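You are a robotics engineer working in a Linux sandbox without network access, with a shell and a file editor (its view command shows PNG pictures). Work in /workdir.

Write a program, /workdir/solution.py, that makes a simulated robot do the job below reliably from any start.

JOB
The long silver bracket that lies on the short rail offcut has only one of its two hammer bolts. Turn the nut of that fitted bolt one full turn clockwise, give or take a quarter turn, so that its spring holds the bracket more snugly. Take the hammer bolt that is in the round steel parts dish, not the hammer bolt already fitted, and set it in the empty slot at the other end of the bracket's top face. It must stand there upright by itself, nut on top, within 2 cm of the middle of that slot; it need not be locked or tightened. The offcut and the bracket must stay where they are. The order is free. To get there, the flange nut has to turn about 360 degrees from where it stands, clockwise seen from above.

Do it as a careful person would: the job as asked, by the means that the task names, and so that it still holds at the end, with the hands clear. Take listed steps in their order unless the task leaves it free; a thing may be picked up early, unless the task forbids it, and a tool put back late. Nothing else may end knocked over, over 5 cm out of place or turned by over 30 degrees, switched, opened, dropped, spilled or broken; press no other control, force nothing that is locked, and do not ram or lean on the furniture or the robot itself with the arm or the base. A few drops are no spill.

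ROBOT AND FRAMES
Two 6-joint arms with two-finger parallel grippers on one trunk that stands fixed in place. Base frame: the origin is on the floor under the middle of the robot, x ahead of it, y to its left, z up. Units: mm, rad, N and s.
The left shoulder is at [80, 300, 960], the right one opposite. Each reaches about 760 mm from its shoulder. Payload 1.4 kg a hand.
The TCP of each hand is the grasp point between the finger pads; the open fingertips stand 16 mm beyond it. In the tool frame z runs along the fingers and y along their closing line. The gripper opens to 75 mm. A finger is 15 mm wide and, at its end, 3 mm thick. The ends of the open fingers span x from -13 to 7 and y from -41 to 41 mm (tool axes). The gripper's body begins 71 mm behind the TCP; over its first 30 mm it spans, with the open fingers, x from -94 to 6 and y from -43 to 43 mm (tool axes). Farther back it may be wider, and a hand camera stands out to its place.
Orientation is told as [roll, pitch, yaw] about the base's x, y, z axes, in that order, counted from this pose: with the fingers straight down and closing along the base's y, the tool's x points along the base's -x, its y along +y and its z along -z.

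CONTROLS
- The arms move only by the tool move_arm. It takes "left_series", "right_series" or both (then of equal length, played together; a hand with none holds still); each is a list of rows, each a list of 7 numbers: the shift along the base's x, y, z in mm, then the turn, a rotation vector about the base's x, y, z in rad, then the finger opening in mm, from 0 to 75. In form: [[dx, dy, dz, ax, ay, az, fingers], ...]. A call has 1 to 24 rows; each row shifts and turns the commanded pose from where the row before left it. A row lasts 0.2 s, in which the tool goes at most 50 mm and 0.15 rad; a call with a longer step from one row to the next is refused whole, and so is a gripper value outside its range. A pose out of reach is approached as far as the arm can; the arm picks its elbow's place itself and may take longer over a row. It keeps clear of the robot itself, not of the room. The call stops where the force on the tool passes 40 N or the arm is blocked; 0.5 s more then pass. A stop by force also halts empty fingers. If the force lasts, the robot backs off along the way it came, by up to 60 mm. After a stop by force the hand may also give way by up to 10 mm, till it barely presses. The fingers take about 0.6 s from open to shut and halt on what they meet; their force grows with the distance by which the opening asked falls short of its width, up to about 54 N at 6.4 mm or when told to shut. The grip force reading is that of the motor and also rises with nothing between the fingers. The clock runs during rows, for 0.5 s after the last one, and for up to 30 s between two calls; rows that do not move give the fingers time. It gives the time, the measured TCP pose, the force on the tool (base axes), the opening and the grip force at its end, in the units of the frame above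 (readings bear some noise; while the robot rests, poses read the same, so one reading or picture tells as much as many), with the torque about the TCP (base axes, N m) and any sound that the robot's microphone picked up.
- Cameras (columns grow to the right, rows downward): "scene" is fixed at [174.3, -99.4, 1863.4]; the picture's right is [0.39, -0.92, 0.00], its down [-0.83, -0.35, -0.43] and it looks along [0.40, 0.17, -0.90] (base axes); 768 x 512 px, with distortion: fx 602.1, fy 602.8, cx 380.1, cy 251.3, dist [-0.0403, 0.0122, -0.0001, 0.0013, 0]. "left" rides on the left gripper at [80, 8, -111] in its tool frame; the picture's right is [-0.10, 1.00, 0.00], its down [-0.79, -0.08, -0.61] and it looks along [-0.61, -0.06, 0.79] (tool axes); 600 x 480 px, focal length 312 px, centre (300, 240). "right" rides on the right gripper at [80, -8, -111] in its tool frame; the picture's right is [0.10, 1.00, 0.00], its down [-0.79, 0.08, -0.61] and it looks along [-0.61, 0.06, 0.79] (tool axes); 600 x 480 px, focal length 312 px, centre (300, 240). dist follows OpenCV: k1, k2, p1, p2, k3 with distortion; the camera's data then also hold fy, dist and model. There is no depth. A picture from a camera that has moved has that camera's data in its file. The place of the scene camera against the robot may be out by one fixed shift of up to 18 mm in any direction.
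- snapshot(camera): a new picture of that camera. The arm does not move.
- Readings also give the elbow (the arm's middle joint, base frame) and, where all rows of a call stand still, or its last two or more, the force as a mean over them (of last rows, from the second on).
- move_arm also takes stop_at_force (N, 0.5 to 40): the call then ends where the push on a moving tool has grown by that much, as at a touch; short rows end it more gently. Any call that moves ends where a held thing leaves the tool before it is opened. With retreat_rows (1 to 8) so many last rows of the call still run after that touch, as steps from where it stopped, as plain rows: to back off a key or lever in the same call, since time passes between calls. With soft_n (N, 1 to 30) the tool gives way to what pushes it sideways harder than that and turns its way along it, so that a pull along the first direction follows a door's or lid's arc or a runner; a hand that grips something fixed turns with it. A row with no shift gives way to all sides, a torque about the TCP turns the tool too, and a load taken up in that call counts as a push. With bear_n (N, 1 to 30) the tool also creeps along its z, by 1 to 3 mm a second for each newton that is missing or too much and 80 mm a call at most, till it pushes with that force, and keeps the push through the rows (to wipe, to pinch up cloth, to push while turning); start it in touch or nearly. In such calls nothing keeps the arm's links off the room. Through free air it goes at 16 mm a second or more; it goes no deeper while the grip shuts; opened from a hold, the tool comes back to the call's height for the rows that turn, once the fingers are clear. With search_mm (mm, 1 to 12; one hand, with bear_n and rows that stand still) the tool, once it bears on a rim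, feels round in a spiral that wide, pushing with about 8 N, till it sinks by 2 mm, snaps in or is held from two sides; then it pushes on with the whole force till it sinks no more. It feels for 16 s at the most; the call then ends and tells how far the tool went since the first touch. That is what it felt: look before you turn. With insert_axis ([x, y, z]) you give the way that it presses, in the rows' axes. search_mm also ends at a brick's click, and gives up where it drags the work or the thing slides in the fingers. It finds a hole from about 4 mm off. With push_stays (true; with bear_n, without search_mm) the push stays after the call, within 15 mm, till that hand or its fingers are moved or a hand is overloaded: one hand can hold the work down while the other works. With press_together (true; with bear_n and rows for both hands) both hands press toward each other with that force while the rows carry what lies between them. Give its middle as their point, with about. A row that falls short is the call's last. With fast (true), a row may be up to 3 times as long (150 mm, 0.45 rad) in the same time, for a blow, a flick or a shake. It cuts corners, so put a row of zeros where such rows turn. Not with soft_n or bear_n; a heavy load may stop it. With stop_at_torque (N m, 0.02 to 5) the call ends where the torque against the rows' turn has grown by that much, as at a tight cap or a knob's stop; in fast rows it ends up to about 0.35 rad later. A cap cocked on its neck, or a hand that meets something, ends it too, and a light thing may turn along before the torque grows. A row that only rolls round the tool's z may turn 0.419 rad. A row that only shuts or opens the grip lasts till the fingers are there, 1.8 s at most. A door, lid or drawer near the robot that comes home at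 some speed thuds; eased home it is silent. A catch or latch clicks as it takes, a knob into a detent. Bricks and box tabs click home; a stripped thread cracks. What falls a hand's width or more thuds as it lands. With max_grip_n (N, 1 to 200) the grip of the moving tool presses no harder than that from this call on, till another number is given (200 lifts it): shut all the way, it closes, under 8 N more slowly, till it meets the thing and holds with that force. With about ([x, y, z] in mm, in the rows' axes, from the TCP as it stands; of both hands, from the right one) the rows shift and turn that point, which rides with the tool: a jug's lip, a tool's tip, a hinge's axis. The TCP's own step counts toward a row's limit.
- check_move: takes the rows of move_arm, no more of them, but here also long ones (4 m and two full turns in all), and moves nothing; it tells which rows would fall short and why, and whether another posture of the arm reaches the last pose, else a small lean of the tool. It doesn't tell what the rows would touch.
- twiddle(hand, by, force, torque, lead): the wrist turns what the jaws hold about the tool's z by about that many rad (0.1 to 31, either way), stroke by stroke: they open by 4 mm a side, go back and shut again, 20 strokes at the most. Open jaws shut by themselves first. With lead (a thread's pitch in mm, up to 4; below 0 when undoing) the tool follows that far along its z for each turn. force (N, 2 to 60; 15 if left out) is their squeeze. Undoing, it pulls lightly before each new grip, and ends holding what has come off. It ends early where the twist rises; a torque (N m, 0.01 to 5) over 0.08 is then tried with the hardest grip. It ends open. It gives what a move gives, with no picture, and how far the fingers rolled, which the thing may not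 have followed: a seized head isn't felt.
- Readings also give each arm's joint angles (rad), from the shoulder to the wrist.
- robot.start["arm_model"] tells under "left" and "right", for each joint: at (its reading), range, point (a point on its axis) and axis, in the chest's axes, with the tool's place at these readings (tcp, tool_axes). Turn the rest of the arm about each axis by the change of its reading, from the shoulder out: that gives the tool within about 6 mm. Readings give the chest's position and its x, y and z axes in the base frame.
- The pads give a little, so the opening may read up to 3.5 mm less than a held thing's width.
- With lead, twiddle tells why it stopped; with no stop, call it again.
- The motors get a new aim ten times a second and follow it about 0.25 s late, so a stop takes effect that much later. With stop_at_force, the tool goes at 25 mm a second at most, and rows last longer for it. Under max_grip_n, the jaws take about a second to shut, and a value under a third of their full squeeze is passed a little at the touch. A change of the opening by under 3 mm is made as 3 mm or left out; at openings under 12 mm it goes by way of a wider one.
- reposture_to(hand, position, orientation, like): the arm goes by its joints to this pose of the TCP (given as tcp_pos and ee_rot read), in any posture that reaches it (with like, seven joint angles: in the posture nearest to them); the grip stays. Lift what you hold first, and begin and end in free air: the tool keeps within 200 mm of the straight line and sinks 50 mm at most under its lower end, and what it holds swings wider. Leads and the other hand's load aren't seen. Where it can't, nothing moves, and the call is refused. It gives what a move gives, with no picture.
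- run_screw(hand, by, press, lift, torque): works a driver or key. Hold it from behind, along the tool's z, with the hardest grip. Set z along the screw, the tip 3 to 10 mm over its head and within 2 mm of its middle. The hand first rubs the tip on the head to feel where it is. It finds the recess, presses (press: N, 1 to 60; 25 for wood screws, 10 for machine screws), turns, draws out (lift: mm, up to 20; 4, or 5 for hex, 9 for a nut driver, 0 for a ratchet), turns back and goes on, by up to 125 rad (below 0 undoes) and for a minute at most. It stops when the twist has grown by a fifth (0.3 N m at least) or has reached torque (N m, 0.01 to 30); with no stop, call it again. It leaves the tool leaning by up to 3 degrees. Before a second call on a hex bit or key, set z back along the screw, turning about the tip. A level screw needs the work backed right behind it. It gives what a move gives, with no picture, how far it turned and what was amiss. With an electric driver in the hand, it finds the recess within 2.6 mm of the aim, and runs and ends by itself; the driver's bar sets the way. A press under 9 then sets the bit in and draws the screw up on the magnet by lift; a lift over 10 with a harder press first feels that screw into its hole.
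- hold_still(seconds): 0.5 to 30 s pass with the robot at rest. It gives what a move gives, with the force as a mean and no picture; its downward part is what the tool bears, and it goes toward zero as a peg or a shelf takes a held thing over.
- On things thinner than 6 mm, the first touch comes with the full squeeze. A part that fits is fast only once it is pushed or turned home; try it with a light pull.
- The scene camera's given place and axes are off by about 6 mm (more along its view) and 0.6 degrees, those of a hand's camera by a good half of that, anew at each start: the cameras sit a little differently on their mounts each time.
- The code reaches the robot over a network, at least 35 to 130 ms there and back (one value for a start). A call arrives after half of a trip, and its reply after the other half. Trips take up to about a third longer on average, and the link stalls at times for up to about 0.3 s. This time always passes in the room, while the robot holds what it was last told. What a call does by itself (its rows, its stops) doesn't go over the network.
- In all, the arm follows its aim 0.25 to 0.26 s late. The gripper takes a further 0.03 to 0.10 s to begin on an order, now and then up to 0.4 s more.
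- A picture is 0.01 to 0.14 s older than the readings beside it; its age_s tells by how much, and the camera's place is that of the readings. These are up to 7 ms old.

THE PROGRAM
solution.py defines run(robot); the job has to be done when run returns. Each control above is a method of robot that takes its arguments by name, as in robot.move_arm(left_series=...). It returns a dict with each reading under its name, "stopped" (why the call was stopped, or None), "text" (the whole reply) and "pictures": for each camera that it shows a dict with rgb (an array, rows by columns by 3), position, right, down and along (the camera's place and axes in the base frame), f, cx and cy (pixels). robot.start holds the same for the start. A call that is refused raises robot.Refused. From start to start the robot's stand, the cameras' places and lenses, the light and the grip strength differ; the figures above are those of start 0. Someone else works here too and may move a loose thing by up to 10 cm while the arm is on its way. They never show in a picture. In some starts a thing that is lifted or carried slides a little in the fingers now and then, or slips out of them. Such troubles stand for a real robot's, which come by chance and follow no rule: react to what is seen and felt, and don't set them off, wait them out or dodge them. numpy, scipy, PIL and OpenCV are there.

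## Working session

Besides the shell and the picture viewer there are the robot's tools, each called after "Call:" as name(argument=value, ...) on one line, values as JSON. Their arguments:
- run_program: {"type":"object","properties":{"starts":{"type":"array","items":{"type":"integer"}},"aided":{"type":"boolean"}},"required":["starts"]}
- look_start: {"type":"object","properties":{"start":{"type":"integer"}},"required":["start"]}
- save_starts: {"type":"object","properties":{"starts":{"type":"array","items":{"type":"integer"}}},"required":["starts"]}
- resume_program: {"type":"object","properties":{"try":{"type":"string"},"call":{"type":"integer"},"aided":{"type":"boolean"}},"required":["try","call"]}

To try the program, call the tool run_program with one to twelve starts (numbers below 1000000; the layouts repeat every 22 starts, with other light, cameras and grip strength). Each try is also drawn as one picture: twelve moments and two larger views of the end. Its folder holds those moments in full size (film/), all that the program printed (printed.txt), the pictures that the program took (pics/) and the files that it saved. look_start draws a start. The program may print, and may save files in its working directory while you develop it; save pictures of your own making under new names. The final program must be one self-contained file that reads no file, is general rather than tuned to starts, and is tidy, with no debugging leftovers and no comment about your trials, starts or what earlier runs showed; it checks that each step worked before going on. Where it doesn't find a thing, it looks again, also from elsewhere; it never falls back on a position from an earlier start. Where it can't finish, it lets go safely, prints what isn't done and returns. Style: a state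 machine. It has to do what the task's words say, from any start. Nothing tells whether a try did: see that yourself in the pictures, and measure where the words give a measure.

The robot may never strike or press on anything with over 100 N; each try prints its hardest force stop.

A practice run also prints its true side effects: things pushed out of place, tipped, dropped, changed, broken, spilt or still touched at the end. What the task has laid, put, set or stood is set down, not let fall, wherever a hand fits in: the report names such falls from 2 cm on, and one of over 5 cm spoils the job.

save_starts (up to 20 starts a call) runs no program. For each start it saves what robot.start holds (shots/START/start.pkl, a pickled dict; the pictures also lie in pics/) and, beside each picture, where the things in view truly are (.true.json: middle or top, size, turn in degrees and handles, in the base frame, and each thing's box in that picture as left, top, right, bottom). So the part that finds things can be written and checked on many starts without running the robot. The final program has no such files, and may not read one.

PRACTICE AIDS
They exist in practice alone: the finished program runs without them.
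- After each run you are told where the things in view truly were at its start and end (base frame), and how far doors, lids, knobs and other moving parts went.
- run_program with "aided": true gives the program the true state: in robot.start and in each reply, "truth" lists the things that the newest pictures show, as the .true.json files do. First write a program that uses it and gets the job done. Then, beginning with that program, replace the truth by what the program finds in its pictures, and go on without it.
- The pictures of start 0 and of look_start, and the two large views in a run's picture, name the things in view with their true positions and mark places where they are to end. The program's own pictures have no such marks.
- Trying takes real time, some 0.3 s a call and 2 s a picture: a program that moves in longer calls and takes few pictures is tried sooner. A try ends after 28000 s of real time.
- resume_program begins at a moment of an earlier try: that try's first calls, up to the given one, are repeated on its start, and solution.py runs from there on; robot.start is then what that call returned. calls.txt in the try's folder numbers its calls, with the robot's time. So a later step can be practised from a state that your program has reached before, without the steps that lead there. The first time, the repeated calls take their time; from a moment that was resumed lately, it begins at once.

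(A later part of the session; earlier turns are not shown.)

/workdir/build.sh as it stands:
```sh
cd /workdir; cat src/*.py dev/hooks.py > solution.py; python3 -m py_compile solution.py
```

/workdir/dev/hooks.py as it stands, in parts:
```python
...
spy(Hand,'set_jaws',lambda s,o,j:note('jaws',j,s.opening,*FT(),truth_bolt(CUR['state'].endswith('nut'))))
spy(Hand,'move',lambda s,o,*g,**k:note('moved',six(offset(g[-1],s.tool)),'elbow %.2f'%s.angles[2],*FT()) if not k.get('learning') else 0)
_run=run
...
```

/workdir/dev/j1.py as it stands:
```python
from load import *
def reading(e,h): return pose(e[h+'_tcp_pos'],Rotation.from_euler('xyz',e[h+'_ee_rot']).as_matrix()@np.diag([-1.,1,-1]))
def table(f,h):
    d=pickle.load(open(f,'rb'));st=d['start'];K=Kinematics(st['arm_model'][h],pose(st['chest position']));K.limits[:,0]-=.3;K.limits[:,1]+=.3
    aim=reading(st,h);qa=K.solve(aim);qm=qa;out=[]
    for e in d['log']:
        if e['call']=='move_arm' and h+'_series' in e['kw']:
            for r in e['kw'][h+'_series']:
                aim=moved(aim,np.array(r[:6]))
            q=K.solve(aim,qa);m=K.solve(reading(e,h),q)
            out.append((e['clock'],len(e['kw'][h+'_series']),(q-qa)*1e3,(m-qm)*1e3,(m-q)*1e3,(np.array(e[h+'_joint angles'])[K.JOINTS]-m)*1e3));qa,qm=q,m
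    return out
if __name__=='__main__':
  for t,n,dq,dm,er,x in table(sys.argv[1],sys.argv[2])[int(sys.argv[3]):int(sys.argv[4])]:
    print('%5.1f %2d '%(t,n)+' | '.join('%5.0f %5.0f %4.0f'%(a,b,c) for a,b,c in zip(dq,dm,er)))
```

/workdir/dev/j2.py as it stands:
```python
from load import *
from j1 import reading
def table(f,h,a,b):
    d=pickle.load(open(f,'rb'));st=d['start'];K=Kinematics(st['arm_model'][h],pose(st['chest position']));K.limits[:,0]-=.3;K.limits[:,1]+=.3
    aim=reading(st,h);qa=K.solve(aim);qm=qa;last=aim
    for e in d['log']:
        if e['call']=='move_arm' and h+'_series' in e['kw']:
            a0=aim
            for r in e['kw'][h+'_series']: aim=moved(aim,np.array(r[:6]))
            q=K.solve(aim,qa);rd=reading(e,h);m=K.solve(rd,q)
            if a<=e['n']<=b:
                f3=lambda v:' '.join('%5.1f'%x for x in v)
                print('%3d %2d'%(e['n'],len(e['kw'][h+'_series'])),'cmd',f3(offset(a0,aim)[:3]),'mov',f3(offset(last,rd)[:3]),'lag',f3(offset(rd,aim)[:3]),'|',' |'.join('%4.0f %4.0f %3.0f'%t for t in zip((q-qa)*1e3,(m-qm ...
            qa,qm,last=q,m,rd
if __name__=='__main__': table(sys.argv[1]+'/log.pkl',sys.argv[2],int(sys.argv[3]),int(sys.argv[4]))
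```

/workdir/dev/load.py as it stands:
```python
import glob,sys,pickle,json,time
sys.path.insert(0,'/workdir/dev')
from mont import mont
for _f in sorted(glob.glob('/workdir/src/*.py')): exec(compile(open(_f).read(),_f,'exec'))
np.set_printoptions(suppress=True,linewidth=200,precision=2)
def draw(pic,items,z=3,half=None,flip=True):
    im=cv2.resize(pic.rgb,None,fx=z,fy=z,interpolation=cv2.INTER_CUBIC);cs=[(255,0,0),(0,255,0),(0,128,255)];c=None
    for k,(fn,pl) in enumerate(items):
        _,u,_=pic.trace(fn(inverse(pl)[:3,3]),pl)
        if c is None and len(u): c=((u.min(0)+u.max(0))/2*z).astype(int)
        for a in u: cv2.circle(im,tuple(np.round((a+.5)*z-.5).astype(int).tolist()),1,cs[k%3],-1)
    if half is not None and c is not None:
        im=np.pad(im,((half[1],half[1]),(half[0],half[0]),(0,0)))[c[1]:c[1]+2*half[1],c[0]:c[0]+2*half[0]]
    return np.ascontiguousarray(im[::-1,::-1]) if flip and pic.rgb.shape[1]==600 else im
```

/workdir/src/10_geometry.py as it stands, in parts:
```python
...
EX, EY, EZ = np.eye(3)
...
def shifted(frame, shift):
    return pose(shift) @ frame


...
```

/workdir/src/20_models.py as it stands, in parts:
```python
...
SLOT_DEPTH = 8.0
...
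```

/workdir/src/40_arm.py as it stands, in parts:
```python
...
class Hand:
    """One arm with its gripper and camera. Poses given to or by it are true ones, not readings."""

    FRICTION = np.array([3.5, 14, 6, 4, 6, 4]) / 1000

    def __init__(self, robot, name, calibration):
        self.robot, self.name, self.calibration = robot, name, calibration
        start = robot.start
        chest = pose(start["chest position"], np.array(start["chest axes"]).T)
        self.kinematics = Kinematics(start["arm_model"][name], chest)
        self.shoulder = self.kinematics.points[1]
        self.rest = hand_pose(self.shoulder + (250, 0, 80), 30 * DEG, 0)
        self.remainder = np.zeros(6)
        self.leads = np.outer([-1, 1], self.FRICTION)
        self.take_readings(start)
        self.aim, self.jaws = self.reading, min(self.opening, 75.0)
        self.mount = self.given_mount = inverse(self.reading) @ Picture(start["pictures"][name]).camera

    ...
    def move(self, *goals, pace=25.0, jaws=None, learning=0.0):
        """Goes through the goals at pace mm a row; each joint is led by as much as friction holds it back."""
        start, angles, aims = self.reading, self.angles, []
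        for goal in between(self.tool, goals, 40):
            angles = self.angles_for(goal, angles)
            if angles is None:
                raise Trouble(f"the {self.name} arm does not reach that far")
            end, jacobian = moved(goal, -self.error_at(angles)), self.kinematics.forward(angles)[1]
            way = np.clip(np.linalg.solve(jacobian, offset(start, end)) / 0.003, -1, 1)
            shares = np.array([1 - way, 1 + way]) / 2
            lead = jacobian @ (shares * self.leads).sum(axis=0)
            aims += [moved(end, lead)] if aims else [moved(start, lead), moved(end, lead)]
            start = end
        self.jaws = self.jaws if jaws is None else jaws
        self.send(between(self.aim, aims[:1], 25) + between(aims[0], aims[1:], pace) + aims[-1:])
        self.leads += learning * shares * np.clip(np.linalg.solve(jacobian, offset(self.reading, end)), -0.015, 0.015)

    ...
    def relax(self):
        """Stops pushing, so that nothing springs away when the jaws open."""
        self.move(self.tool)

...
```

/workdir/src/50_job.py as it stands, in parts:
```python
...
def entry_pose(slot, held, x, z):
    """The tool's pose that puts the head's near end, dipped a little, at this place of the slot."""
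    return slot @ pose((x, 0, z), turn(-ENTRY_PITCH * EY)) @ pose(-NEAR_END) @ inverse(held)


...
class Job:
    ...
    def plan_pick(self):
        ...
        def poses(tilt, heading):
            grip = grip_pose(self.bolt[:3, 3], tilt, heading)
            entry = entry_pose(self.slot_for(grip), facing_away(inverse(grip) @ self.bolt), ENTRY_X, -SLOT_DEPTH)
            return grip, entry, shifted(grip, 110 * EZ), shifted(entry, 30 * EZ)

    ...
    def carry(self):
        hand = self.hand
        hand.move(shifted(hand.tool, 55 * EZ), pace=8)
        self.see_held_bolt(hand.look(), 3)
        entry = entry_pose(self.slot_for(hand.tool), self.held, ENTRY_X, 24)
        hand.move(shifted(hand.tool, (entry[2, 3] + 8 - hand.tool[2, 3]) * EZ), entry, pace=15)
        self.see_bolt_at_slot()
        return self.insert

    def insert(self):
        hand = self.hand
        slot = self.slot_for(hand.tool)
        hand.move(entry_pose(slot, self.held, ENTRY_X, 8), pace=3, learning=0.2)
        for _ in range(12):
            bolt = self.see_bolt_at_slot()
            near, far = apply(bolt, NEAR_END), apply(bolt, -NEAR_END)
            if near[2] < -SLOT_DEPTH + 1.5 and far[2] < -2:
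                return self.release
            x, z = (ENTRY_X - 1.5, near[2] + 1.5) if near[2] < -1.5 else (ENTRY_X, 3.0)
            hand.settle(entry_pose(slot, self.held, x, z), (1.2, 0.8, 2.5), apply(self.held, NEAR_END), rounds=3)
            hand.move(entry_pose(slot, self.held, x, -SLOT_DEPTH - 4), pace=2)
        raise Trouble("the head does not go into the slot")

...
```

```bash
cd /workdir && cut -c1-200 runs/016_start0/notes.txt
```

```text
[0] == survey
[0] == find_nut
[1] moved [-0.3  0.5  2.7] [ 0.1 -0.4  0.1] elbow 1.87 [-1.1, 0.0, -1.9] [0.0, -0.09, 0.0]
[2] moved [ 0.7 -0.3 -2.8] [ 0.1  0.4 -0.2] elbow 1.12 [-4.2, 2.3, -3.7] [0.0, -0.04, -0.04]
[4] mount q 0.79/106 [-0.   3.2  3.8] [ 0.   0.1 -0. ]
[4] rail q 0.67/401 surprise [-5.6  5.8  4.9] [-3.  -2.1  2.1] err [-5.6  5.8  4.9] [-3.  -2.1  2.1]
[5] moved [-1.4 -1.3 -2.9] [-0.1  0.5 -0.3] elbow 1.00 [0.7, 0.2, 0.8] [-0.02, 0.07, -0.03]
[8] rail q 0.58/318 surprise [ 0.  -0.9 -0.9] [ 0.3  0.2 -0.1] err [-6.3  6.3  5.4] [-2.5 -1.1  1.8]
[8] nut q 0.51/91 [-0.2  0.2  0.1] turned 0.0 [0.0, 0.0] [([585.0, 212.0, 962.0], -180.0, 0)]
[8] == grip_nut
[8] stroke 40.00 31.82 65.93
[9] moved [-0.2  0.6 -0.7] [-0.   0.1 -0.2] elbow 0.77 [-5.6, 2.8, -2.2] [-0.04, 0.03, -0.03]
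[11] rail q 0.59/291 surprise [-0.4  1.2 -0.7] [-0.2  0.4 -0.1] err [-4.3  6.5  2.4] [-3.  -2.2  1.8]
[11] nut q 0.43/91 [-0.2 -0.2  0.2] turned 1.3 [0.0, 0.0] [([585.0, 212.0, 962.0], -180.0, 0)]
[13] settle True [-0.25  0.43 -1.04] elbow 0.86
[14] jaws 0 16.70 [2.4, 0.1, 0.3] [0.06, 0.02, 0.02] [([585.0, 212.0, 962.0], 180.0, 0)]
[14] == turn_nut
[15] moved [ 0.5  1.1 -0.5] [-0.1 -0.2  0.3] elbow 1.15 [5.2, -0.9, 0.2] [-0.02, 0.05, 0.08]
[16] moved [ 0.3  0.7 -0.7] [-0.1 -0.   0.6] elbow 1.02 [-4.9, -0.4, -0.4] [-0.01, 0.13, 0.09]
[17] moved [-0.1 -0.4  0.1] [-0.   0.   0.1] elbow 1.02 [0.9, -0.4, 0.4] [0.01, 0.1, 0.03]
[18] jaws 44 43.70 [-0.7, 0.3, 0.3] [-0.03, -0.01, 0.03] [([585.0, 212.0, 962.0], 180.0, 0)]
[20] rail q 0.56/323 surprise [ 0.2 -0.8  0. ] [ 0.3 -0.1  0.2] err [-6.2  6.7  4.9] [-2.2 -0.8  1.9]
[20] nut q 0.46/91 [-0.1  0.1 -0.1] turned 68.3 [66.9, 0.0] [([585.0, 212.0, 962.0], 180.0, 0)]
[20] == grip_nut
[20] stroke 40.00 23.56 57.67
[21] moved [-0.3  0.6 -1.7] [0.2 0.2 0. ] elbow 0.94 [-4.3, 1.3, -0.1] [0.0, 0.0, -0.02]
[23] rail q 0.54/302 surprise [-0.2  0.9  0.2] [-0.2  0.1 -0.2] err [-4.4  6.5  3.4] [-2.9 -2.1  1.7]
[23] nut q 0.49/91 [-0.  -0.1  0.3] turned 68.0 [66.9, 0.0] [([585.0, 212.0, 962.0], 180.0, 0)]
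[30] settle True [ 0.44 -0.27 -0.56] elbow 0.98
[31] jaws 0 16.70 [1.9, -1.0, -0.5] [0.0, -0.1, 0.0] [([585.0, 212.0, 962.0], 179.0, 0)]
[31] == turn_nut
[32] moved [ 0.6  1.1 -0.6] [0.2 0.2 0.4] elbow 1.15 [3.7, -2.1, 0.7] [-0.01, -0.15, 0.09]
[33] moved [ 0.3  0.3 -0.7] [ 0.1 -0.   0.2] elbow 1.03 [-2.3, -0.5, -1.0] [-0.04, -0.03, 0.12]
[34] moved [-0.2 -0.4  0.1] [ 0. -0.  0.] elbow 1.03 [1.2, -0.1, -0.1] [-0.06, 0.02, 0.0]
[35] jaws 44 43.70 [-2.8, 0.2, -1.4] [0.01, -0.05, 0.0] [([585.0, 212.0, 962.0], 179.0, 0)]
[37] rail q 0.57/321 surprise [ 0.4 -0.3 -0.2] [ 0.3 -0.   0.3] err [-5.9  7.2  5. ] [-2.2 -0.8  1.9]
[37] nut q 0.46/91 [-0.2  0.2 -0.1] turned 127.1 [125.7, 0.0] [([585.0, 212.0, 962.0], 179.0, 0)]
[37] == grip_nut
[37] stroke 40.00 24.68 58.79
[38] moved [-0.4 -0.5 -1.5] [ 0.2  0.2 -0.4] elbow 0.92 [-4.7, 1.9, -2.9] [-0.02, 0.0, -0.05]
[40] rail q 0.55/307 surprise [-0.   0.6 -0.1] [-0.5 -0.2  0.1] err [-4.1  6.8  3.1] [-3.1 -2.4  2. ]
[40] nut q 0.47/91 [-0.2 -0.2  0.1] turned 127.2 [125.7, 0.0] [([585.0, 212.0, 962.0], 179.0, 0)]
[41] settle True [-0.78  0.64  0.51] elbow 0.96
[42] jaws 0 16.70 [1.9, 0.0, -0.4] [-0.02, -0.09, 0.04] [([585.0, 212.0, 962.0], 179.0, 0)]
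[42] == turn_nut
[43] moved [ 0.4  0.7 -0.2] [ 0.2 -0.1  0.5] elbow 1.16 [6.5, -1.9, 2.6] [0.0, 0.18, 0.06]
[44] moved [ 0.3  1.  -0.6] [ 0.2 -0.1  0.2] elbow 1.03 [-8.8, 0.1, 0.7] [-0.08, -0.1, 0.07]
[45] moved [-0.3 -0.7  0.3] [-0. -0. -0.] elbow 1.03 [-1.4, 0.8, 0.7] [-0.06, -0.02, 0.02]
[46] jaws 44 43.70 [-2.0, 0.8, -0.3] [-0.01, 0.01, -0.01] [([585.0, 212.0, 962.0], 179.0, 0)]
[48] rail q 0.58/325 surprise [-0.2 -0.8  0. ] [ 0.5  0.1 -0.1] err [-6.2  7.1  4.9] [-2.2 -0.9  1.9]
[48] nut q 0.49/91 [-0.2  0.2 -0.1] turned 187.7 [185.8, 0.0] [([585.0, 212.0, 962.0], 179.0, 0)]
[48] == grip_nut
[48] stroke 40.00 24.16 58.27
[49] moved [ 0.4 -0.2 -1.9] [ 0.1 -0.  -0.2] elbow 0.93 [-5.8, 2.9, -2.5] [-0.02, -0.03, -0.07]
[51] rail q 0.55/302 surprise [-0.1  0.9 -0. ] [-0.6 -0.1 -0. ] err [-4.3  6.9  3.2] [-3.2 -2.3  1.9]
[51] nut q 0.46/91 [-0.2 -0.1 -0.1] turned 187.9 [185.8, 0.0] [([585.0, 212.0, 962.0], 179.0, 0)]
[52] settle True [ 0.36  0.43 -0.29] elbow 0.96
[53] jaws 0 16.70 [3.8, -0.3, 0.6] [0.01, 0.0, 0.08] [([585.0, 212.0, 962.0], 179.0, 0)]
[53] == turn_nut
[54] moved [ 0.6  1.3 -0.4] [ 0.2 -0.1  0.4] elbow 1.15 [-0.1, -1.1, -0.4] [-0.12, -0.15, 0.06]
[55] moved [ 0.1  1.3 -0.9] [ 0.3 -0.   0.2] elbow 1.02 [-6.6, -0.4, -0.2] [0.01, -0.07, 0.05]
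[56] moved [-0.1 -0.5  0.2] [-0. -0. -0.] elbow 1.02 [-1.8, 0.0, 0.7] [0.02, -0.06, 0.02]
[57] jaws 44 43.70 [-1.9, -0.9, -1.8] [0.03, -0.01, -0.01] [([585.0, 212.0, 962.0], 179.0, 0)]
[59] rail q 0.57/323 surprise [ 0.1 -0.7 -0.1] [ 0.4  0.1 -0.1] err [-6.2  7.2  4.7] [-2.3 -0.9  1.9]
[59] nut q 0.48/91 [-0.2  0.3 -0. ] turned 248.1 [246.6, 0.0] [([585.0, 212.0, 962.0], 179.0, 0)]
[59] == grip_nut
[59] stroke 40.00 23.69 57.80
[60] moved [ 0.6 -0.5 -2.2] [ 0.2  0.3 -0.2] elbow 0.92 [-6.1, 2.8, -1.9] [-0.04, -0.07, -0.03]
[62] rail q 0.54/303 surprise [-0.1  0.8  0. ] [-0.4 -0.2  0.1] err [-4.3  6.9  3.1] [-3.2 -2.4  2. ]
[62] nut q 0.48/91 [-0.2 -0.1 -0. ] turned 248.3 [246.6, 0.0] [([585.0, 212.0, 962.0], 179.0, 0)]
[63] settle True [ 0.19  0.5  -0.57] elbow 0.96
[64] jaws 0 16.70 [6.3, -1.0, 1.2] [0.04, 0.04, 0.09] [([585.0, 212.0, 962.0], 178.0, 0)]
[64] == turn_nut
[65] moved [-0.2  0.5 -0.5] [0.1 0.1 0.3] elbow 1.15 [6.1, -0.2, 1.9] [-0.04, 0.03, 0.05]
[66] moved [-0.4  0.8 -0.7] [0.1 0.2 0.2] elbow 1.02 [-7.3, 0.4, 0.1] [-0.04, -0.12, 0.08]
[67] moved [-0.2 -0.4  0.2] [-0. -0. -0.] elbow 1.02 [-2.5, -1.1, 0.4] [-0.01, -0.1, 0.01]
[68] jaws 44 43.70 [-1.6, -0.4, 0.0] [0.01, -0.02, 0.02] [([585.0, 212.0, 962.0], 178.0, 0)]
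[70] rail q 0.57/324 surprise [ 0.3 -0.9 -0. ] [ 0.5  0.2 -0.1] err [-6.   7.1  4.7] [-2.2 -0.8  1.9]
[70] nut q 0.50/91 [-0.2  0.2  0. ] turned 308.1 [305.5, 0.0] [([585.0, 212.0, 962.0], 178.0, 0)]
[70] == grip_nut
[70] stroke 40.00 23.72 51.90
[71] moved [ 0.4 -0.7 -1.9] [ 0.2  0.1 -0.3] elbow 0.93 [-6.1, 3.1, -2.1] [-0.1, -0.02, -0.05]
[73] rail q 0.55/305 surprise [-0.3  1.   0.1] [-0.5 -0.1  0.1] err [-4.2  6.9  3.3] [-3.2 -2.4  1.9]
[73] nut q 0.49/91 [-0.2 -0.2 -0.1] turned 308.0 [305.5, 0.0] [([585.0, 212.0, 962.0], 178.0, 0)]
[74] settle True [-0.27  0.78 -0.41] elbow 0.96
[75] jaws 0 16.70 [2.9, -0.7, -0.7] [-0.03, -0.02, 0.02] [([585.0, 212.0, 962.0], 178.0, 0)]
[75] == turn_nut
[76] moved [ 0.6  0.6 -0.5] [ 0.1 -0.   0.6] elbow 1.15 [6.6, -0.4, 1.1] [-0.03, 0.16, 0.1]
[77] moved [ 0.4  0.8 -0.7] [0.2 0.1 0.4] elbow 1.08 [-2.6, 1.0, 0.4] [0.05, 0.14, 0.13]
[78] moved [-0.1 -0.5  0.2] [-0.  0. -0.] elbow 1.08 [-5.5, 0.1, 0.3] [-0.02, -0.06, 0.0]
[79] jaws 44 43.70 [-1.9, -1.0, -0.6] [0.01, 0.01, -0.01] [([585.0, 212.0, 962.0], 178.0, 0)]
[81] rail q 0.55/327 surprise [ 0.2 -0.9  0.1] [0.6 0.1 0.1] err [-5.8  6.9  4.9] [-2.3 -1.   2. ]
[81] nut q 0.49/91 [-0.2  0.2 -0. ] turned 361.1 [359.4, 0.0] [([585.0, 212.0, 962.0], 178.0, 0)]
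[81] == find_bolt
[82] moved [1.5 0.3 3. ] [ 0.1 -0.8 -0.2] elbow 1.84 [1.5, -0.2, 2.3] [0.01, -0.07, 0.02]
[83] jaws 75 74.70 [2.1, -0.4, 0.2] [-0.02, -0.06, -0.05] [([610.0, -70.0, 890.0], 180.0, 0)]
[84] moved [-0.4  0.7  1.3] [ 0.  -0.3 -0. ] elbow 1.84 [0.6, 1.8, -1.3] [0.01, -0.05, -0.05]
[85] moved [ 0.3  0.5 -3.2] [-0.   0.3 -0. ] elbow 0.95 [-0.8, -1.2, -1.5] [0.06, -0.08, 0.01]
[87] mount q 0.75/106 [-1.2 -1.6 -5. ] [0.1 0.  0. ]
[87] rail q 0.54/467 surprise [5.1 3.2 7.1] [ 1.4 -1.3 -1. ] err [-4.  13.5  2.7] [ 1.3 -1.3 -0.8]
[88] moved [-0.2 -0.6 -2.7] [-0.2  0.5 -0.2] elbow 0.81 [-5.5, -2.2, -2.3] [0.01, -0.04, 0.02]
[90] dish q 0.54/96 [611.34 -63.47 847.29]
[90] bolt q 0.54/84 [610.62 -63.46 862.47] vs slot [  28.88 -182.97  -95.41] [([610.0, -70.0, 890.0], 180.0, 0)]
[91] moved [-0.5  0.6 -3.9] [-0.2  0.2 -0.1] elbow 1.25 [1.6, 0.3, 1.4] [-0.03, 0.04, -0.05]
[93] bolt q 0.56/84 [611.9  -61.33 862.35] vs slot [  30.17 -180.85  -95.53] [([610.0, -70.0, 890.0], 180.0, 0)]
[93] turns q 0.43/92 3.00 7.90
[93] plan right 66.00 10.90
[93] == grip_bolt
[94] moved [ 0.1  0.4 -1.9] [-0.3  0.3 -0.2] elbow 1.58 [0.8, -0.5, 2.8] [-0.01, 0.08, 0.01]
[96] bolt q 0.41/126 [610.64 -59.17 862.73] vs slot [  28.92 -178.68  -95.14] [([610.0, -70.0, 890.0], 180.0, 0)]
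[97] moved [-0.5  0.3 -2.4] [-0.1  0.5 -0.3] elbow 1.64 [1.5, -0.7, 2.6] [-0.06, 0.05, 0.03]
[99] bolt q 0.42/88 [611.48 -57.92 862.6 ] vs slot [  29.77 -177.43  -95.28] [([610.0, -70.0, 890.0], 180.0, 0)]
[106] settle True [-0.12 -0.16 -0.57] elbow 1.67
[108] bolt q 0.55/59 [612.27 -58.18 863.19] vs slot [  30.56 -177.71  -94.68] [([610.0, -70.0, 890.0], 180.0, 0)]
[108] settle True [-0.81  0.11 -1.07] elbow 1.67
[109] jaws 0 16.70 [1.8, 1.3, 1.2] [-0.01, -0.03, 0.05] [([610.0, -70.0, 890.0], -180.0, 0)]
[109] == carry
[110] moved [ -3.7  -2.3 -11.2] [-0.9  2.   0.1] elbow 1.57 [0.1, -0.9, -3.7] [0.02, -0.05, 0.01]
[112] held q 0.38/145 [ 6.67  0.1  13.4 ] [ 2.17 -2.13  0.63] 16.70 [([606.0, -72.0, 933.0], -180.0, 2)]
[113] moved [ -2.1   0.4 -14.3] [-1.1  1.7  0.1] elbow 0.76 [2.2, 0.6, 0.1] [-0.03, 0.04, 0.01]
[115] held q 0.40/145 [ 6.74  0.01 13.22] [ 0.2  -0.05  0.43] 16.70 [([576.0, 110.0, 992.0], 180.0, 2)]
[115] rail q 0.57/193 surprise [-2.2 -1.5 -2.7] [-0.3  0.1  0.3] err [-8.2 11.8  1.9] [ 1.7 -1.2 -0.2]
[115] AT SLOT [-22.55  -2.13   7.01] [11.4  -2.03  8.93] [-1.06 -3.22  0.14] [1.2, 0.1, 0.0] [0.0, 0.02, 0.06]
[115] == insert
[118] held q 0.40/135 [ 6.75 -0.08 13.13] [-0.14 -0.12  0.1 ] 16.70 [([577.0, 110.0, 984.0], 180.0, 2)]
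[118] rail q 0.59/131 surprise [-1.2  1.8 -0.3] [-0.  -0.   0.3] err [-9.4 13.5  1.7] [ 1.7 -1.2  0.1]
[118] AT SLOT [-19.74  -2.13  -0.37] [14.18 -2.03  2.08] [-0.93 -4.11  0.13] [3.1, 3.0, 0.0] [-0.01, 0.01, -0.02]
[121] settle False [-1.87 -1.89 -3.66] elbow 0.82
[122] moved [-0.   0.3  3.5] [ 0.4 -0.4 -0. ] elbow 0.90 [3.7, 3.4, -0.3] [-0.04, 0.0, -0.02]
[124] held q 0.38/100 [ 6.48 -0.07 13.43] [-0.11  0.07  0.08] 16.70 [([581.0, 112.0, 977.0], 180.0, 3)]
[124] rail q 0.60/121 surprise [-0.2 -0.7  0.1] [ 0.  -0.  -0.1] err [-9.6 12.7  1.9] [ 1.7 -1.2 -0. ]
[124] AT SLOT [-15.88   0.14  -8.21] [17.98  0.07 -5.03] [ 0.55 -5.35 -0.1 ] [3.4, 4.2, -0.2] [-0.05, 0.02, -0.02]
[124] == release
[125] moved [-0.3  0.5 -0.6] [-0.1  0.1 -0. ] elbow 0.90 [-0.7, -0.6, 0.0] [-0.05, 0.08, -0.02]
[126] jaws 54 53.60 [-0.6, -0.1, -0.5] [-0.04, 0.01, -0.02] [([583.0, 111.0, 976.0], 180.0, 0)]
[127] moved [ 1.   0.7 -1.1] [-0.1 -0.3 -0.1] elbow 0.82 [0.6, -0.1, -1.0] [0.04, -0.05, 0.05]
[129] rail q 0.38/194 surprise [ 0.7 -0.5  0.2] [-0.2 -0.1 -0.3] err [-8.9 12.2  2. ] [ 1.6 -1.3 -0.3]
[129] bolt q 0.40/84 [579.93 118.87 950.6 ] vs slot [-0.75 -0.47 -7.28] [([583.0, 111.0, 976.0], 180.0, 0)]
[131] moved [-0.3  1.3  1.6] [-0.2 -0.7  0.1] elbow 1.84 [0.2, 2.0, -2.6] [-0.02, -0.06, 0.0]
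[132] jaws 75 74.70 [-0.6, 0.0, -2.2] [-0.02, -0.05, -0.01] [([583.0, 111.0, 976.0], 180.0, 0)]
```

```bash
cd /workdir && sed -i 's/qa=K.solve(aim);/qa=K.solve(aim,K.home);/' dev/j2.py && python3 dev/j2.py runs/016_start0 right 91 132; for s in 4 5; do echo; sed -n '/== grip_bolt/,$p' runs/016_start$s/notes.txt | cut -c1-170; done
```

```text
 91  6 cmd  22.8   9.1 -65.2 mov  24.4   9.3 -62.7 lag   0.3  -1.9  -5.6 |  -33  -30  -6 | -66  -70  12 | 446  447  -3 |-522 -528   4 |-145 -130 -10 |-120 -114  -5
 94 13 cmd  14.0  15.6   4.1 mov  15.8  13.4   6.4 lag  -1.4   0.3  -7.8 |  112  105   1 | -92  -89   9 | 348  332  12 |-569 -553 -12 | 408  397   0 | 261  251   4
 97  5 cmd  -2.3   3.0 -28.6 mov  -2.1   1.9 -29.0 lag  -1.6   1.4  -7.4 |    5    5   2 |  41   39  10 |  56   57  11 | -96  -93 -15 |  -3    4  -7 |   1    7  -2
100  7 cmd   1.3  -0.9 -16.1 mov   1.4   0.8 -16.3 lag  -1.7  -0.3  -7.2 |   -2    0  -0 |  32   33   9 |  18   24   5 | -50  -64  -1 |   1   -0  -6 |  -6   -4  -4
101  3 cmd   1.9   1.2  17.2 mov  -1.2   0.8  -1.3 lag   1.3   0.1  11.3 |   -1   -1  -1 | -28   -1 -18 |  -7    1  -2 |   8    6   1 |  -4  -10   0 |   4   -0   1
102  4 cmd   1.7  -0.9   2.7 mov   1.3  -1.4   2.3 lag   1.7   0.6  11.7 |    1   -1   1 |  -1   -2 -17 |  -1   -0  -3 |  -7   -4  -2 |  12    7   6 |   0    1  -1
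103  3 cmd  -1.5   1.3  -1.9 mov  -0.2   0.4  -0.2 lag   0.4   1.5  10.0 |    2    1   2 |   1    0 -16 |   1    0  -3 |   4   -1   2 |  -6   -0   0 |  -2   -1  -2
104  3 cmd   0.4  -0.4   1.3 mov   0.0   0.1   0.3 lag   0.8   1.0  10.9 |   -1    0   1 |  -2   -0 -18 |  -1   -1  -3 |   1    1   2 |   0    0   0 |   1    0  -1
105  3 cmd  -0.2  -0.2  -1.2 mov   0.0   0.1   0.0 lag   0.6   0.8   9.8 |   -0    0   1 |   1    0 -17 |   1   -0  -1 |  -1    0   1 |  -0    0  -0 |  -0    0  -2
106  3 cmd  -0.0  -0.1   0.5 mov  -0.1   0.0   0.9 lag   0.7   0.7   9.4 |   -0    0   0 |  -1   -2 -16 |   0    1  -2 |  -0   -1   2 |  -0    0  -1 |  -0   -0  -1
109  3 cmd   0.0   0.0   0.0 mov   0.0   0.1   0.1 lag   0.7   0.6   9.3 |    0    0   0 |   0   -0 -15 |   0   -0  -2 |   0    0   2 |   0    0  -1 |   0    0  -1
110 10 cmd   0.4  -0.1  57.4 mov  -3.5  -2.2  43.8 lag   4.6   2.7  22.9 |   -0   -2   2 | -82  -72 -25 |-110 -102 -10 | 187  211 -22 |   1   -3   3 |   1   -1   0
113 23 cmd -33.9 178.1  48.0 mov -31.0 179.2  62.6 lag   1.7   1.6   8.3 |  339  338   2 | 361  341  -4 |-800 -806  -4 | 479  477 -20 | 329  323  10 | 133  138  -5
116  5 cmd   3.5  -3.6   1.7 mov   3.2  -1.7  -7.2 lag   2.0  -0.3  17.2 |   -7   -3  -2 | -24   -9 -20 |  56   55  -3 | -58  -61 -17 |  -1    7   2 |  -9   -9  -6
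119  4 cmd   1.0   0.9  -7.9 mov   0.9   0.1  -0.2 lag   2.1   0.5   9.6 |   -1   -1  -1 |   8    0 -13 |  13    2   7 | -15   -5 -26 |  -2   -1   1 |   7    5  -4
120  4 cmd  -0.5   0.3   3.4 mov  -0.6   0.5   1.1 lag   2.3   0.3  11.9 |    2    2  -1 |  -4    0 -17 |  -0   -4  11 |  -3    4 -33 |   2    2   2 |  -5   -3  -6
121  4 cmd   0.8  -0.6   1.4 mov   1.0  -0.5  -1.2 lag   2.0   0.3  14.5 |   -2   -2  -2 |  -3    2 -21 |   1    3  10 |  -3   -6 -30 |  -3   -1   0 |   2   -2  -1
122  8 cmd  -0.5   1.2 -14.2 mov   1.3   1.6  -7.9 lag   0.3  -0.2   8.2 |    2    1  -0 |  -7  -17 -12 |  72   82  -0 | -68  -93  -5 |   2    2   0 |   3    2   0
125  3 cmd   0.1   0.6  -5.4 mov  -0.3   0.5  -0.6 lag   0.7  -0.1   3.5 |    1    1  -1 |   8    3  -7 |   0   -6   6 |  -1    5 -10 |  -0    2  -2 |  -1    1  -2
126  3 cmd   0.0   0.0   0.0 mov   0.3   0.0   0.4 lag   0.4  -0.1   3.1 |    0   -1  -0 |   0   -2  -5 |   0    3   3 |   0   -5  -6 |   0   -2   0 |   0   -2  -1
127 10 cmd -16.3  -2.4  51.6 mov -12.8  -1.8  39.3 lag  -3.2  -0.6  15.3 |   19   16   3 | -62  -43 -25 | -85  -78  -4 | 137  121  10 |  18   19   0 |  11    5   6
130 24 cmd -221.7 -394.3  -7.8 mov -221.9 -392.8   7.2 lag  -3.0  -2.1   0.3 | -776 -761 -12 |-1083 -1104  -3 |1024 1022  -2 | 642  639  13 |-582 -570 -12 |-225 -206 -13
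131  2 cmd  -7.9 -16.9   1.3 mov  -9.8 -17.6  -3.5 lag  -1.0  -1.5   5.1 |  -71  -73 -11 |  -5   -0  -8 | -10    0 -12 |  40   43  10 | -31  -32 -11 | -55  -60  -8
132  3 cmd   0.0   0.0   0.0 mov   0.0   0.0   0.1 lag  -1.0  -1.5   5.0 |    0   -0 -11 |   0   -1  -7 |   0    0 -13 |   0   -1  11 |   0   -0 -11 |   0   -0  -8

[89] == grip_bolt
[90] moved [-0.7  0.4 -2. ] [ 0.  -0.1  0.1] elbow 1.47 [-5.7, -1.9, -1.5] [0.0, -0.06, 0.09]
[92] bolt q 0.58/131 [ 555.67 -158.27  871.32] vs slot [  26.45 -180.26  -94.18] [([560.0, -170.0, 890.0], 180.0, 0)]
[93] moved [-1.7  0.9 -0.4] [-0.1  0.4 -0.1] elbow 1.55 [0.3, -0.5, 1.7] [-0.06, 0.04, 0.08]
[95] bolt q 0.50/124 [ 555.29 -157.76  871.49] vs slot [  26.07 -179.75  -94.01] [([560.0, -170.0, 890.0], 180.0, 0)]
[99] settle True [-0.64  0.06 -0.99] elbow 1.60
[101] bolt q 0.48/124 [ 555.65 -158.39  871.97] vs slot [  26.43 -180.38  -93.53] [([560.0, -170.0, 890.0], 180.0, 0)]
[101] settle False [-1.01  0.69 -1.38] elbow 1.60
[103] settle True [-0.4   0.3  -0.48] elbow 1.59
[105] bolt q 0.49/124 [ 556.05 -158.84  871.95] vs slot [  26.83 -180.83  -93.55] [([560.0, -170.0, 890.0], 180.0, 0)]
[105] settle True [-0.7   0.75 -0.25] elbow 1.59
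[106] jaws 0 16.80 [0.1, 0.3, 0.1] [0.03, -0.14, -0.04] [([560.0, -170.0, 890.0], -180.0, 1)]
[106] == carry
[107] moved [-4.1 -1.4 -7.6] [-0.5  1.4 -0.1] elbow 1.43 [-0.6, 0.1, -3.1] [-0.02, -0.04, 0.02]
[109] held q 0.49/141 [ 4.92 -0.03 17.38] [-0.09  1.28  0.23] 16.80 [([555.0, -171.0, 937.0], -180.0, 2)]
[110] moved [-4.  -0.6 -8.3] [-1.1  1.4  0.2] elbow 0.88 [-3.6, -3.3, -2.4] [-0.02, 0.04, 0.03]
[112] held q 0.57/142 [ 4.89  0.04 17.35] [-0.37  0.05 -0.32] 16.80 [([528.0, 10.0, 998.0], -179.0, 5)]
[112] rail q 0.65/254 surprise [ 1.2 -1.4 -2.6] [0.1 0.2 0.2] err [-6.2  7.3  4.6] [1.9 0.9 1. ]
[112] AT SLOT [-20.85  -3.07  13.34] [13.09 -2.47 15.29] [-0.94 -3.3   0.97] [-3.7, -3.1, -3.1] [-0.02, 0.04, 0.06]
[112] == insert
[115] held q 0.53/142 [ 5.    0.04 17.15] [-0.06 -0.07 -0.19] 16.80 [([528.0, 11.0, 985.0], 180.0, 5)]
[115] rail q 0.62/203 surprise [ 0.9 -0.2 -0.7] [-0.1  0.4  0.1] err [-5.3  7.2  3.9] [1.8 1.3 1.1]
[115] AT SLOT [-21.09  -2.28   0.58] [12.84 -1.97  2.59] [-1.12 -3.39  0.49] [4.5, 4.6, 1.0] [-0.03, 0.08, 0.06]
[118] settle False [-1.62 -1.92 -2.11] elbow 1.00
[119] moved [-0.1 -0.3  3.9] [ 0.1 -0.3  0. ] elbow 1.07 [4.6, 4.6, 3.7] [-0.08, 0.07, 0.03]
[121] held q 0.52/105 [ 4.92  0.01 17.2 ] [0.1  0.41 0.41] 16.80 [([531.0, 13.0, 978.0], 180.0, 6)]
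[121] rail q 0.59/171 surprise [-0.9  0.9  0.7] [-0.  -0.2  0.1] err [-6.   8.2  4.6] [1.7 1.1 1.2]
[121] AT SLOT [-17.16   0.89  -7.33] [16.71  0.71 -4.36] [ 0.22 -5.01 -0.31] [4.9, 4.5, 2.3] [-0.08, 0.07, 0.02]
[121] == release
[122] moved [-0.9 -0.2 -0.3] [-0.2  0.2 -0.1] elbow 1.07 [-2.0, -2.9, -2.0] [0.09, -0.06, -0.03]
[123] jaws 54 53.80 [-2.3, -2.7, -1.9] [0.04, 0.05, 0.02] [([533.0, 12.0, 976.0], -180.0, 0)]
[124] moved [1.  1.9 1.1] [ 0.  -0.1  0.1] elbow 0.86 [-7.4, -7.9, -6.1] [0.04, -0.08, 0.05]
[126] rail q 0.53/279 surprise [ 1.2 -0.4  0.4] [ 0.  -0.2  0. ] err [-4.9  7.6  4.9] [1.8 0.9 1.2]
[126] bolt q 0.53/84 [528.83  22.18 957.66] vs slot [ 0.26  0.28 -7.84] [([533.0, 12.0, 976.0], -180.0, 0)]
[127] moved [-1.   1.2  4. ] [-0.2 -1.  -0.2] elbow 1.90 [1.2, 0.3, 1.0] [-0.05, -0.05, -0.07]
[128] jaws 75 74.90 [1.6, 0.4, 0.2] [-0.02, -0.04, -0.03] [([533.0, 12.0, 976.0], -180.0, 0)]

[89] == grip_bolt
[90] moved [ 0.  -0.6 -3.4] [-0.2  0.2 -0.1] elbow 1.58 [-2.6, -1.1, -1.5] [0.02, -0.05, 0.07]
[92] bolt q 0.51/131 [ 541.05 -120.15  877.3 ] vs slot [  23.88 -188.05  -92.8 ] [([560.0, -120.0, 890.0], 180.0, 0)]
[93] moved [-0.6 -1.3 -1.9] [-0.3  0.3  0.2] elbow 1.66 [-0.8, -1.3, 1.7] [-0.01, 0.12, 0.09]
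[95] bolt q 0.42/131 [ 540.33 -119.48  876.7 ] vs slot [  23.16 -187.37  -93.39] [([560.0, -120.0, 890.0], 180.0, 0)]
[98] settle True [ 0.02 -0.94 -0.44] elbow 1.70
[100] bolt q 0.43/124 [ 540.09 -119.42  877.36] vs slot [  22.92 -187.31  -92.73] [([560.0, -120.0, 890.0], 180.0, 0)]
[100] settle True [ 0.26 -0.99 -1.1 ] elbow 1.70
[101] jaws 0 16.70 [2.3, 0.5, 0.8] [0.0, 0.1, 0.06] [([560.0, -121.0, 890.0], -180.0, 2)]
[101] == carry
[102] moved [ -4.   -2.9 -10.5] [-0.6  1.5 -0.1] elbow 1.57 [-0.3, -0.6, -2.8] [0.03, -0.05, -0.01]
[104] held q 0.43/143 [ 5.11  0.1  15.47] [-0.61  0.92  0.36] 16.70 [([554.0, -123.0, 934.0], -180.0, 2)]
[105] moved [ -2.3  -2.  -10.1] [-0.8  1.4  0.2] elbow 0.85 [-5.2, -5.2, -4.3] [0.06, -0.05, 0.05]
[107] held q 0.50/143 [ 5.32  0.13 15.15] [-0.29 -0.55 -0.08] 16.70 [([528.0, 62.0, 998.0], -179.0, 5)]
[107] rail q 0.60/272 surprise [ 1.   2.4 -0.6] [0.3 0.4 0.5] err [-14.4  -2.6  -1.1] [-2.3  2.8 -2.2]
[107] AT SLOT [-19.54  -0.12  13.34] [14.39  0.46 15.47] [-0.22 -3.61  0.95] [-5.1, -5.4, -4.3] [0.05, -0.01, 0.04]
[107] == insert
[110] held q 0.50/141 [ 5.56  0.11 14.88] [-0.04 -0.82 -0.19] 16.70 [([528.0, 60.0, 985.0], -179.0, 5)]
[110] rail q 0.55/198 surprise [ 0. -0. -1.] [-0.  -0.2 -0.1] err [-14.5  -2.8  -2. ] [-2.4  2.6 -2.3]
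[110] AT SLOT [-19.76  -2.28   0.18] [14.12 -1.9   2.99] [-0.73 -4.74  0.59] [5.7, 6.0, 2.0] [-0.08, 0.09, 0.08]
[113] settle False [-1.36 -4.37 -3.36] elbow 0.91
[114] moved [-0.9 -0.1  5.7] [ 0.2 -0.4 -0. ] elbow 0.98 [3.5, 2.8, 2.2] [-0.07, 0.05, 0.03]
[116] held q 0.47/106 [ 5.75  0.07 14.83] [ 0.07 -0.93 -0.32] 16.70 [([530.0, 62.0, 980.0], -180.0, 5)]
[116] rail q 0.55/186 surprise [ 0.5 -0.   0.8] [-0.   0.1  0.1] err [-14.1  -2.8  -1.4] [-2.4  2.8 -2.2]
[116] AT SLOT [-16.05  -0.16  -5.92] [17.75 -0.02 -2.24] [ 0.1  -6.21  0.21] [3.0, 1.7, 1.6] [-0.04, 0.02, 0.01]
[119] settle False [ 1.74 -0.15 -2.96] elbow 0.93
[120] moved [0.9 0.1 3.6] [ 0.5 -0.6 -0. ] elbow 0.98 [0.3, 0.1, 1.0] [0.0, -0.05, -0.01]
[122] held q 0.46/103 [ 5.9   0.01 14.61] [ 0.24 -0.27 -0.07] 16.70 [([531.0, 62.0, 977.0], -180.0, 4)]
[122] rail q 0.54/185 surprise [ 0.9 -0.2 -0. ] [-0.1  0.1 -0. ] err [-13.2  -3.1  -1.5] [-2.5  2.9 -2.3]
[122] AT SLOT [-15.48  -0.09  -8.29] [18.35 -0.18 -4.85] [ 0.25 -5.82 -0.19] [3.6, 3.8, 0.6] [-0.06, 0.05, -0.02]
[122] == release
[123] moved [ 1.  -0.9 -0.2] [ 0.  -0.1 -0.1] elbow 0.98 [3.2, 3.2, 1.6] [-0.03, 0.0, 0.02]
[124] jaws 54 53.70 [3.1, 3.6, 0.8] [-0.02, 0.03, -0.02] [([533.0, 62.0, 976.0], -180.0, 0)]
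[125] moved [ 0.1 -0.2 -1.1] [ 0.2 -0.3 -0.2] elbow 0.81 [-5.2, -5.1, -3.8] [0.03, -0.01, 0.05]
[127] rail q 0.46/288 surprise [-0.7 -0.8  0.2] [ 0.3 -0.2  0.2] err [-13.1  -3.5  -1. ] [-2.2  2.6 -2.1]
[127] bolt q 0.48/84 [516.89  67.26 961.82] vs slot [ 1.11 -0.45 -8.29] [([533.0, 62.0, 976.0], -180.0, 0)]
[128] moved [ 0.2 -1.4  3. ] [ 0.1 -0.6  0.1] elbow 1.93 [2.3, 0.1, 0.8] [-0.01, -0.03, -0.04]
[129] jaws 75 74.80 [2.2, 0.3, 0.7] [-0.03, -0.02, -0.02] [([533.0, 62.0, 976.0], -180.0, 0)]
```

```bash
cd /workdir && python3 - <<'E'
s=open('src/40_arm.py').read()
s=s.replace("""    FRICTION = np.array([3.5, 14, 6, 4, 6, 4]) / 1000
""","""    FRICTION = np.array([3.5, 14, 6, 4, 6, 4]) / 1000
    SAG_PER_LEVER = np.array([0, 1.4, 1.6, 10, 10, 10]) / 1e5
""")
s=s.replace("""        self.leads = np.outer([-1, 1], self.FRICTION)
""","""        self.leads, self.bears_bolt = np.outer([-1, 1], self.FRICTION), False
""")
s=s.replace("""lead = jacobian @ (shares * self.leads).sum(axis=0)""","""lead = jacobian @ ((shares * self.leads).sum(axis=0) + self.bears_bolt * self.SAG_PER_LEVER * jacobian[2])""")
s=s.replace("each joint is led by as much as friction holds it back.","each joint is led by as much as friction and load hold it back.")
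s=s.replace('''        """Stops pushing, so that nothing springs away when the jaws open."""
''','''        """Stops pushing and carrying, so that nothing springs away when the jaws open."""
        self.bears_bolt = False
''')
open('src/40_arm.py','w').write(s)
s=open('src/50_job.py').read()
s=s.replace("return grip, entry, shifted(grip, 110 * EZ), shifted(entry, 30 * EZ)","return grip, entry, shifted(grip, 80 * EZ)")
s=s.replace("""        hand.move(shifted(hand.tool, 55 * EZ), pace=8)
""","""        hand.bears_bolt = True
        hand.move(shifted(hand.tool, 45 * EZ), pace=8, learning=0.2)
""")
s=s.replace("hand.move(entry_pose(slot, self.held, x, -SLOT_DEPTH - 4), pace=2)","hand.move(entry_pose(slot, self.held, x, -SLOT_DEPTH - 10), pace=2)")
open('src/50_job.py','w').write(s)
s=open('dev/hooks.py').read()
s=s.replace("if not k.get('learning') else 0)","if not k.get('learning') or CUR['state'] in('carry','insert') else 0)")
open('dev/hooks.py','w').write(s)
E
sh build.sh
```

```text
(no output)
```

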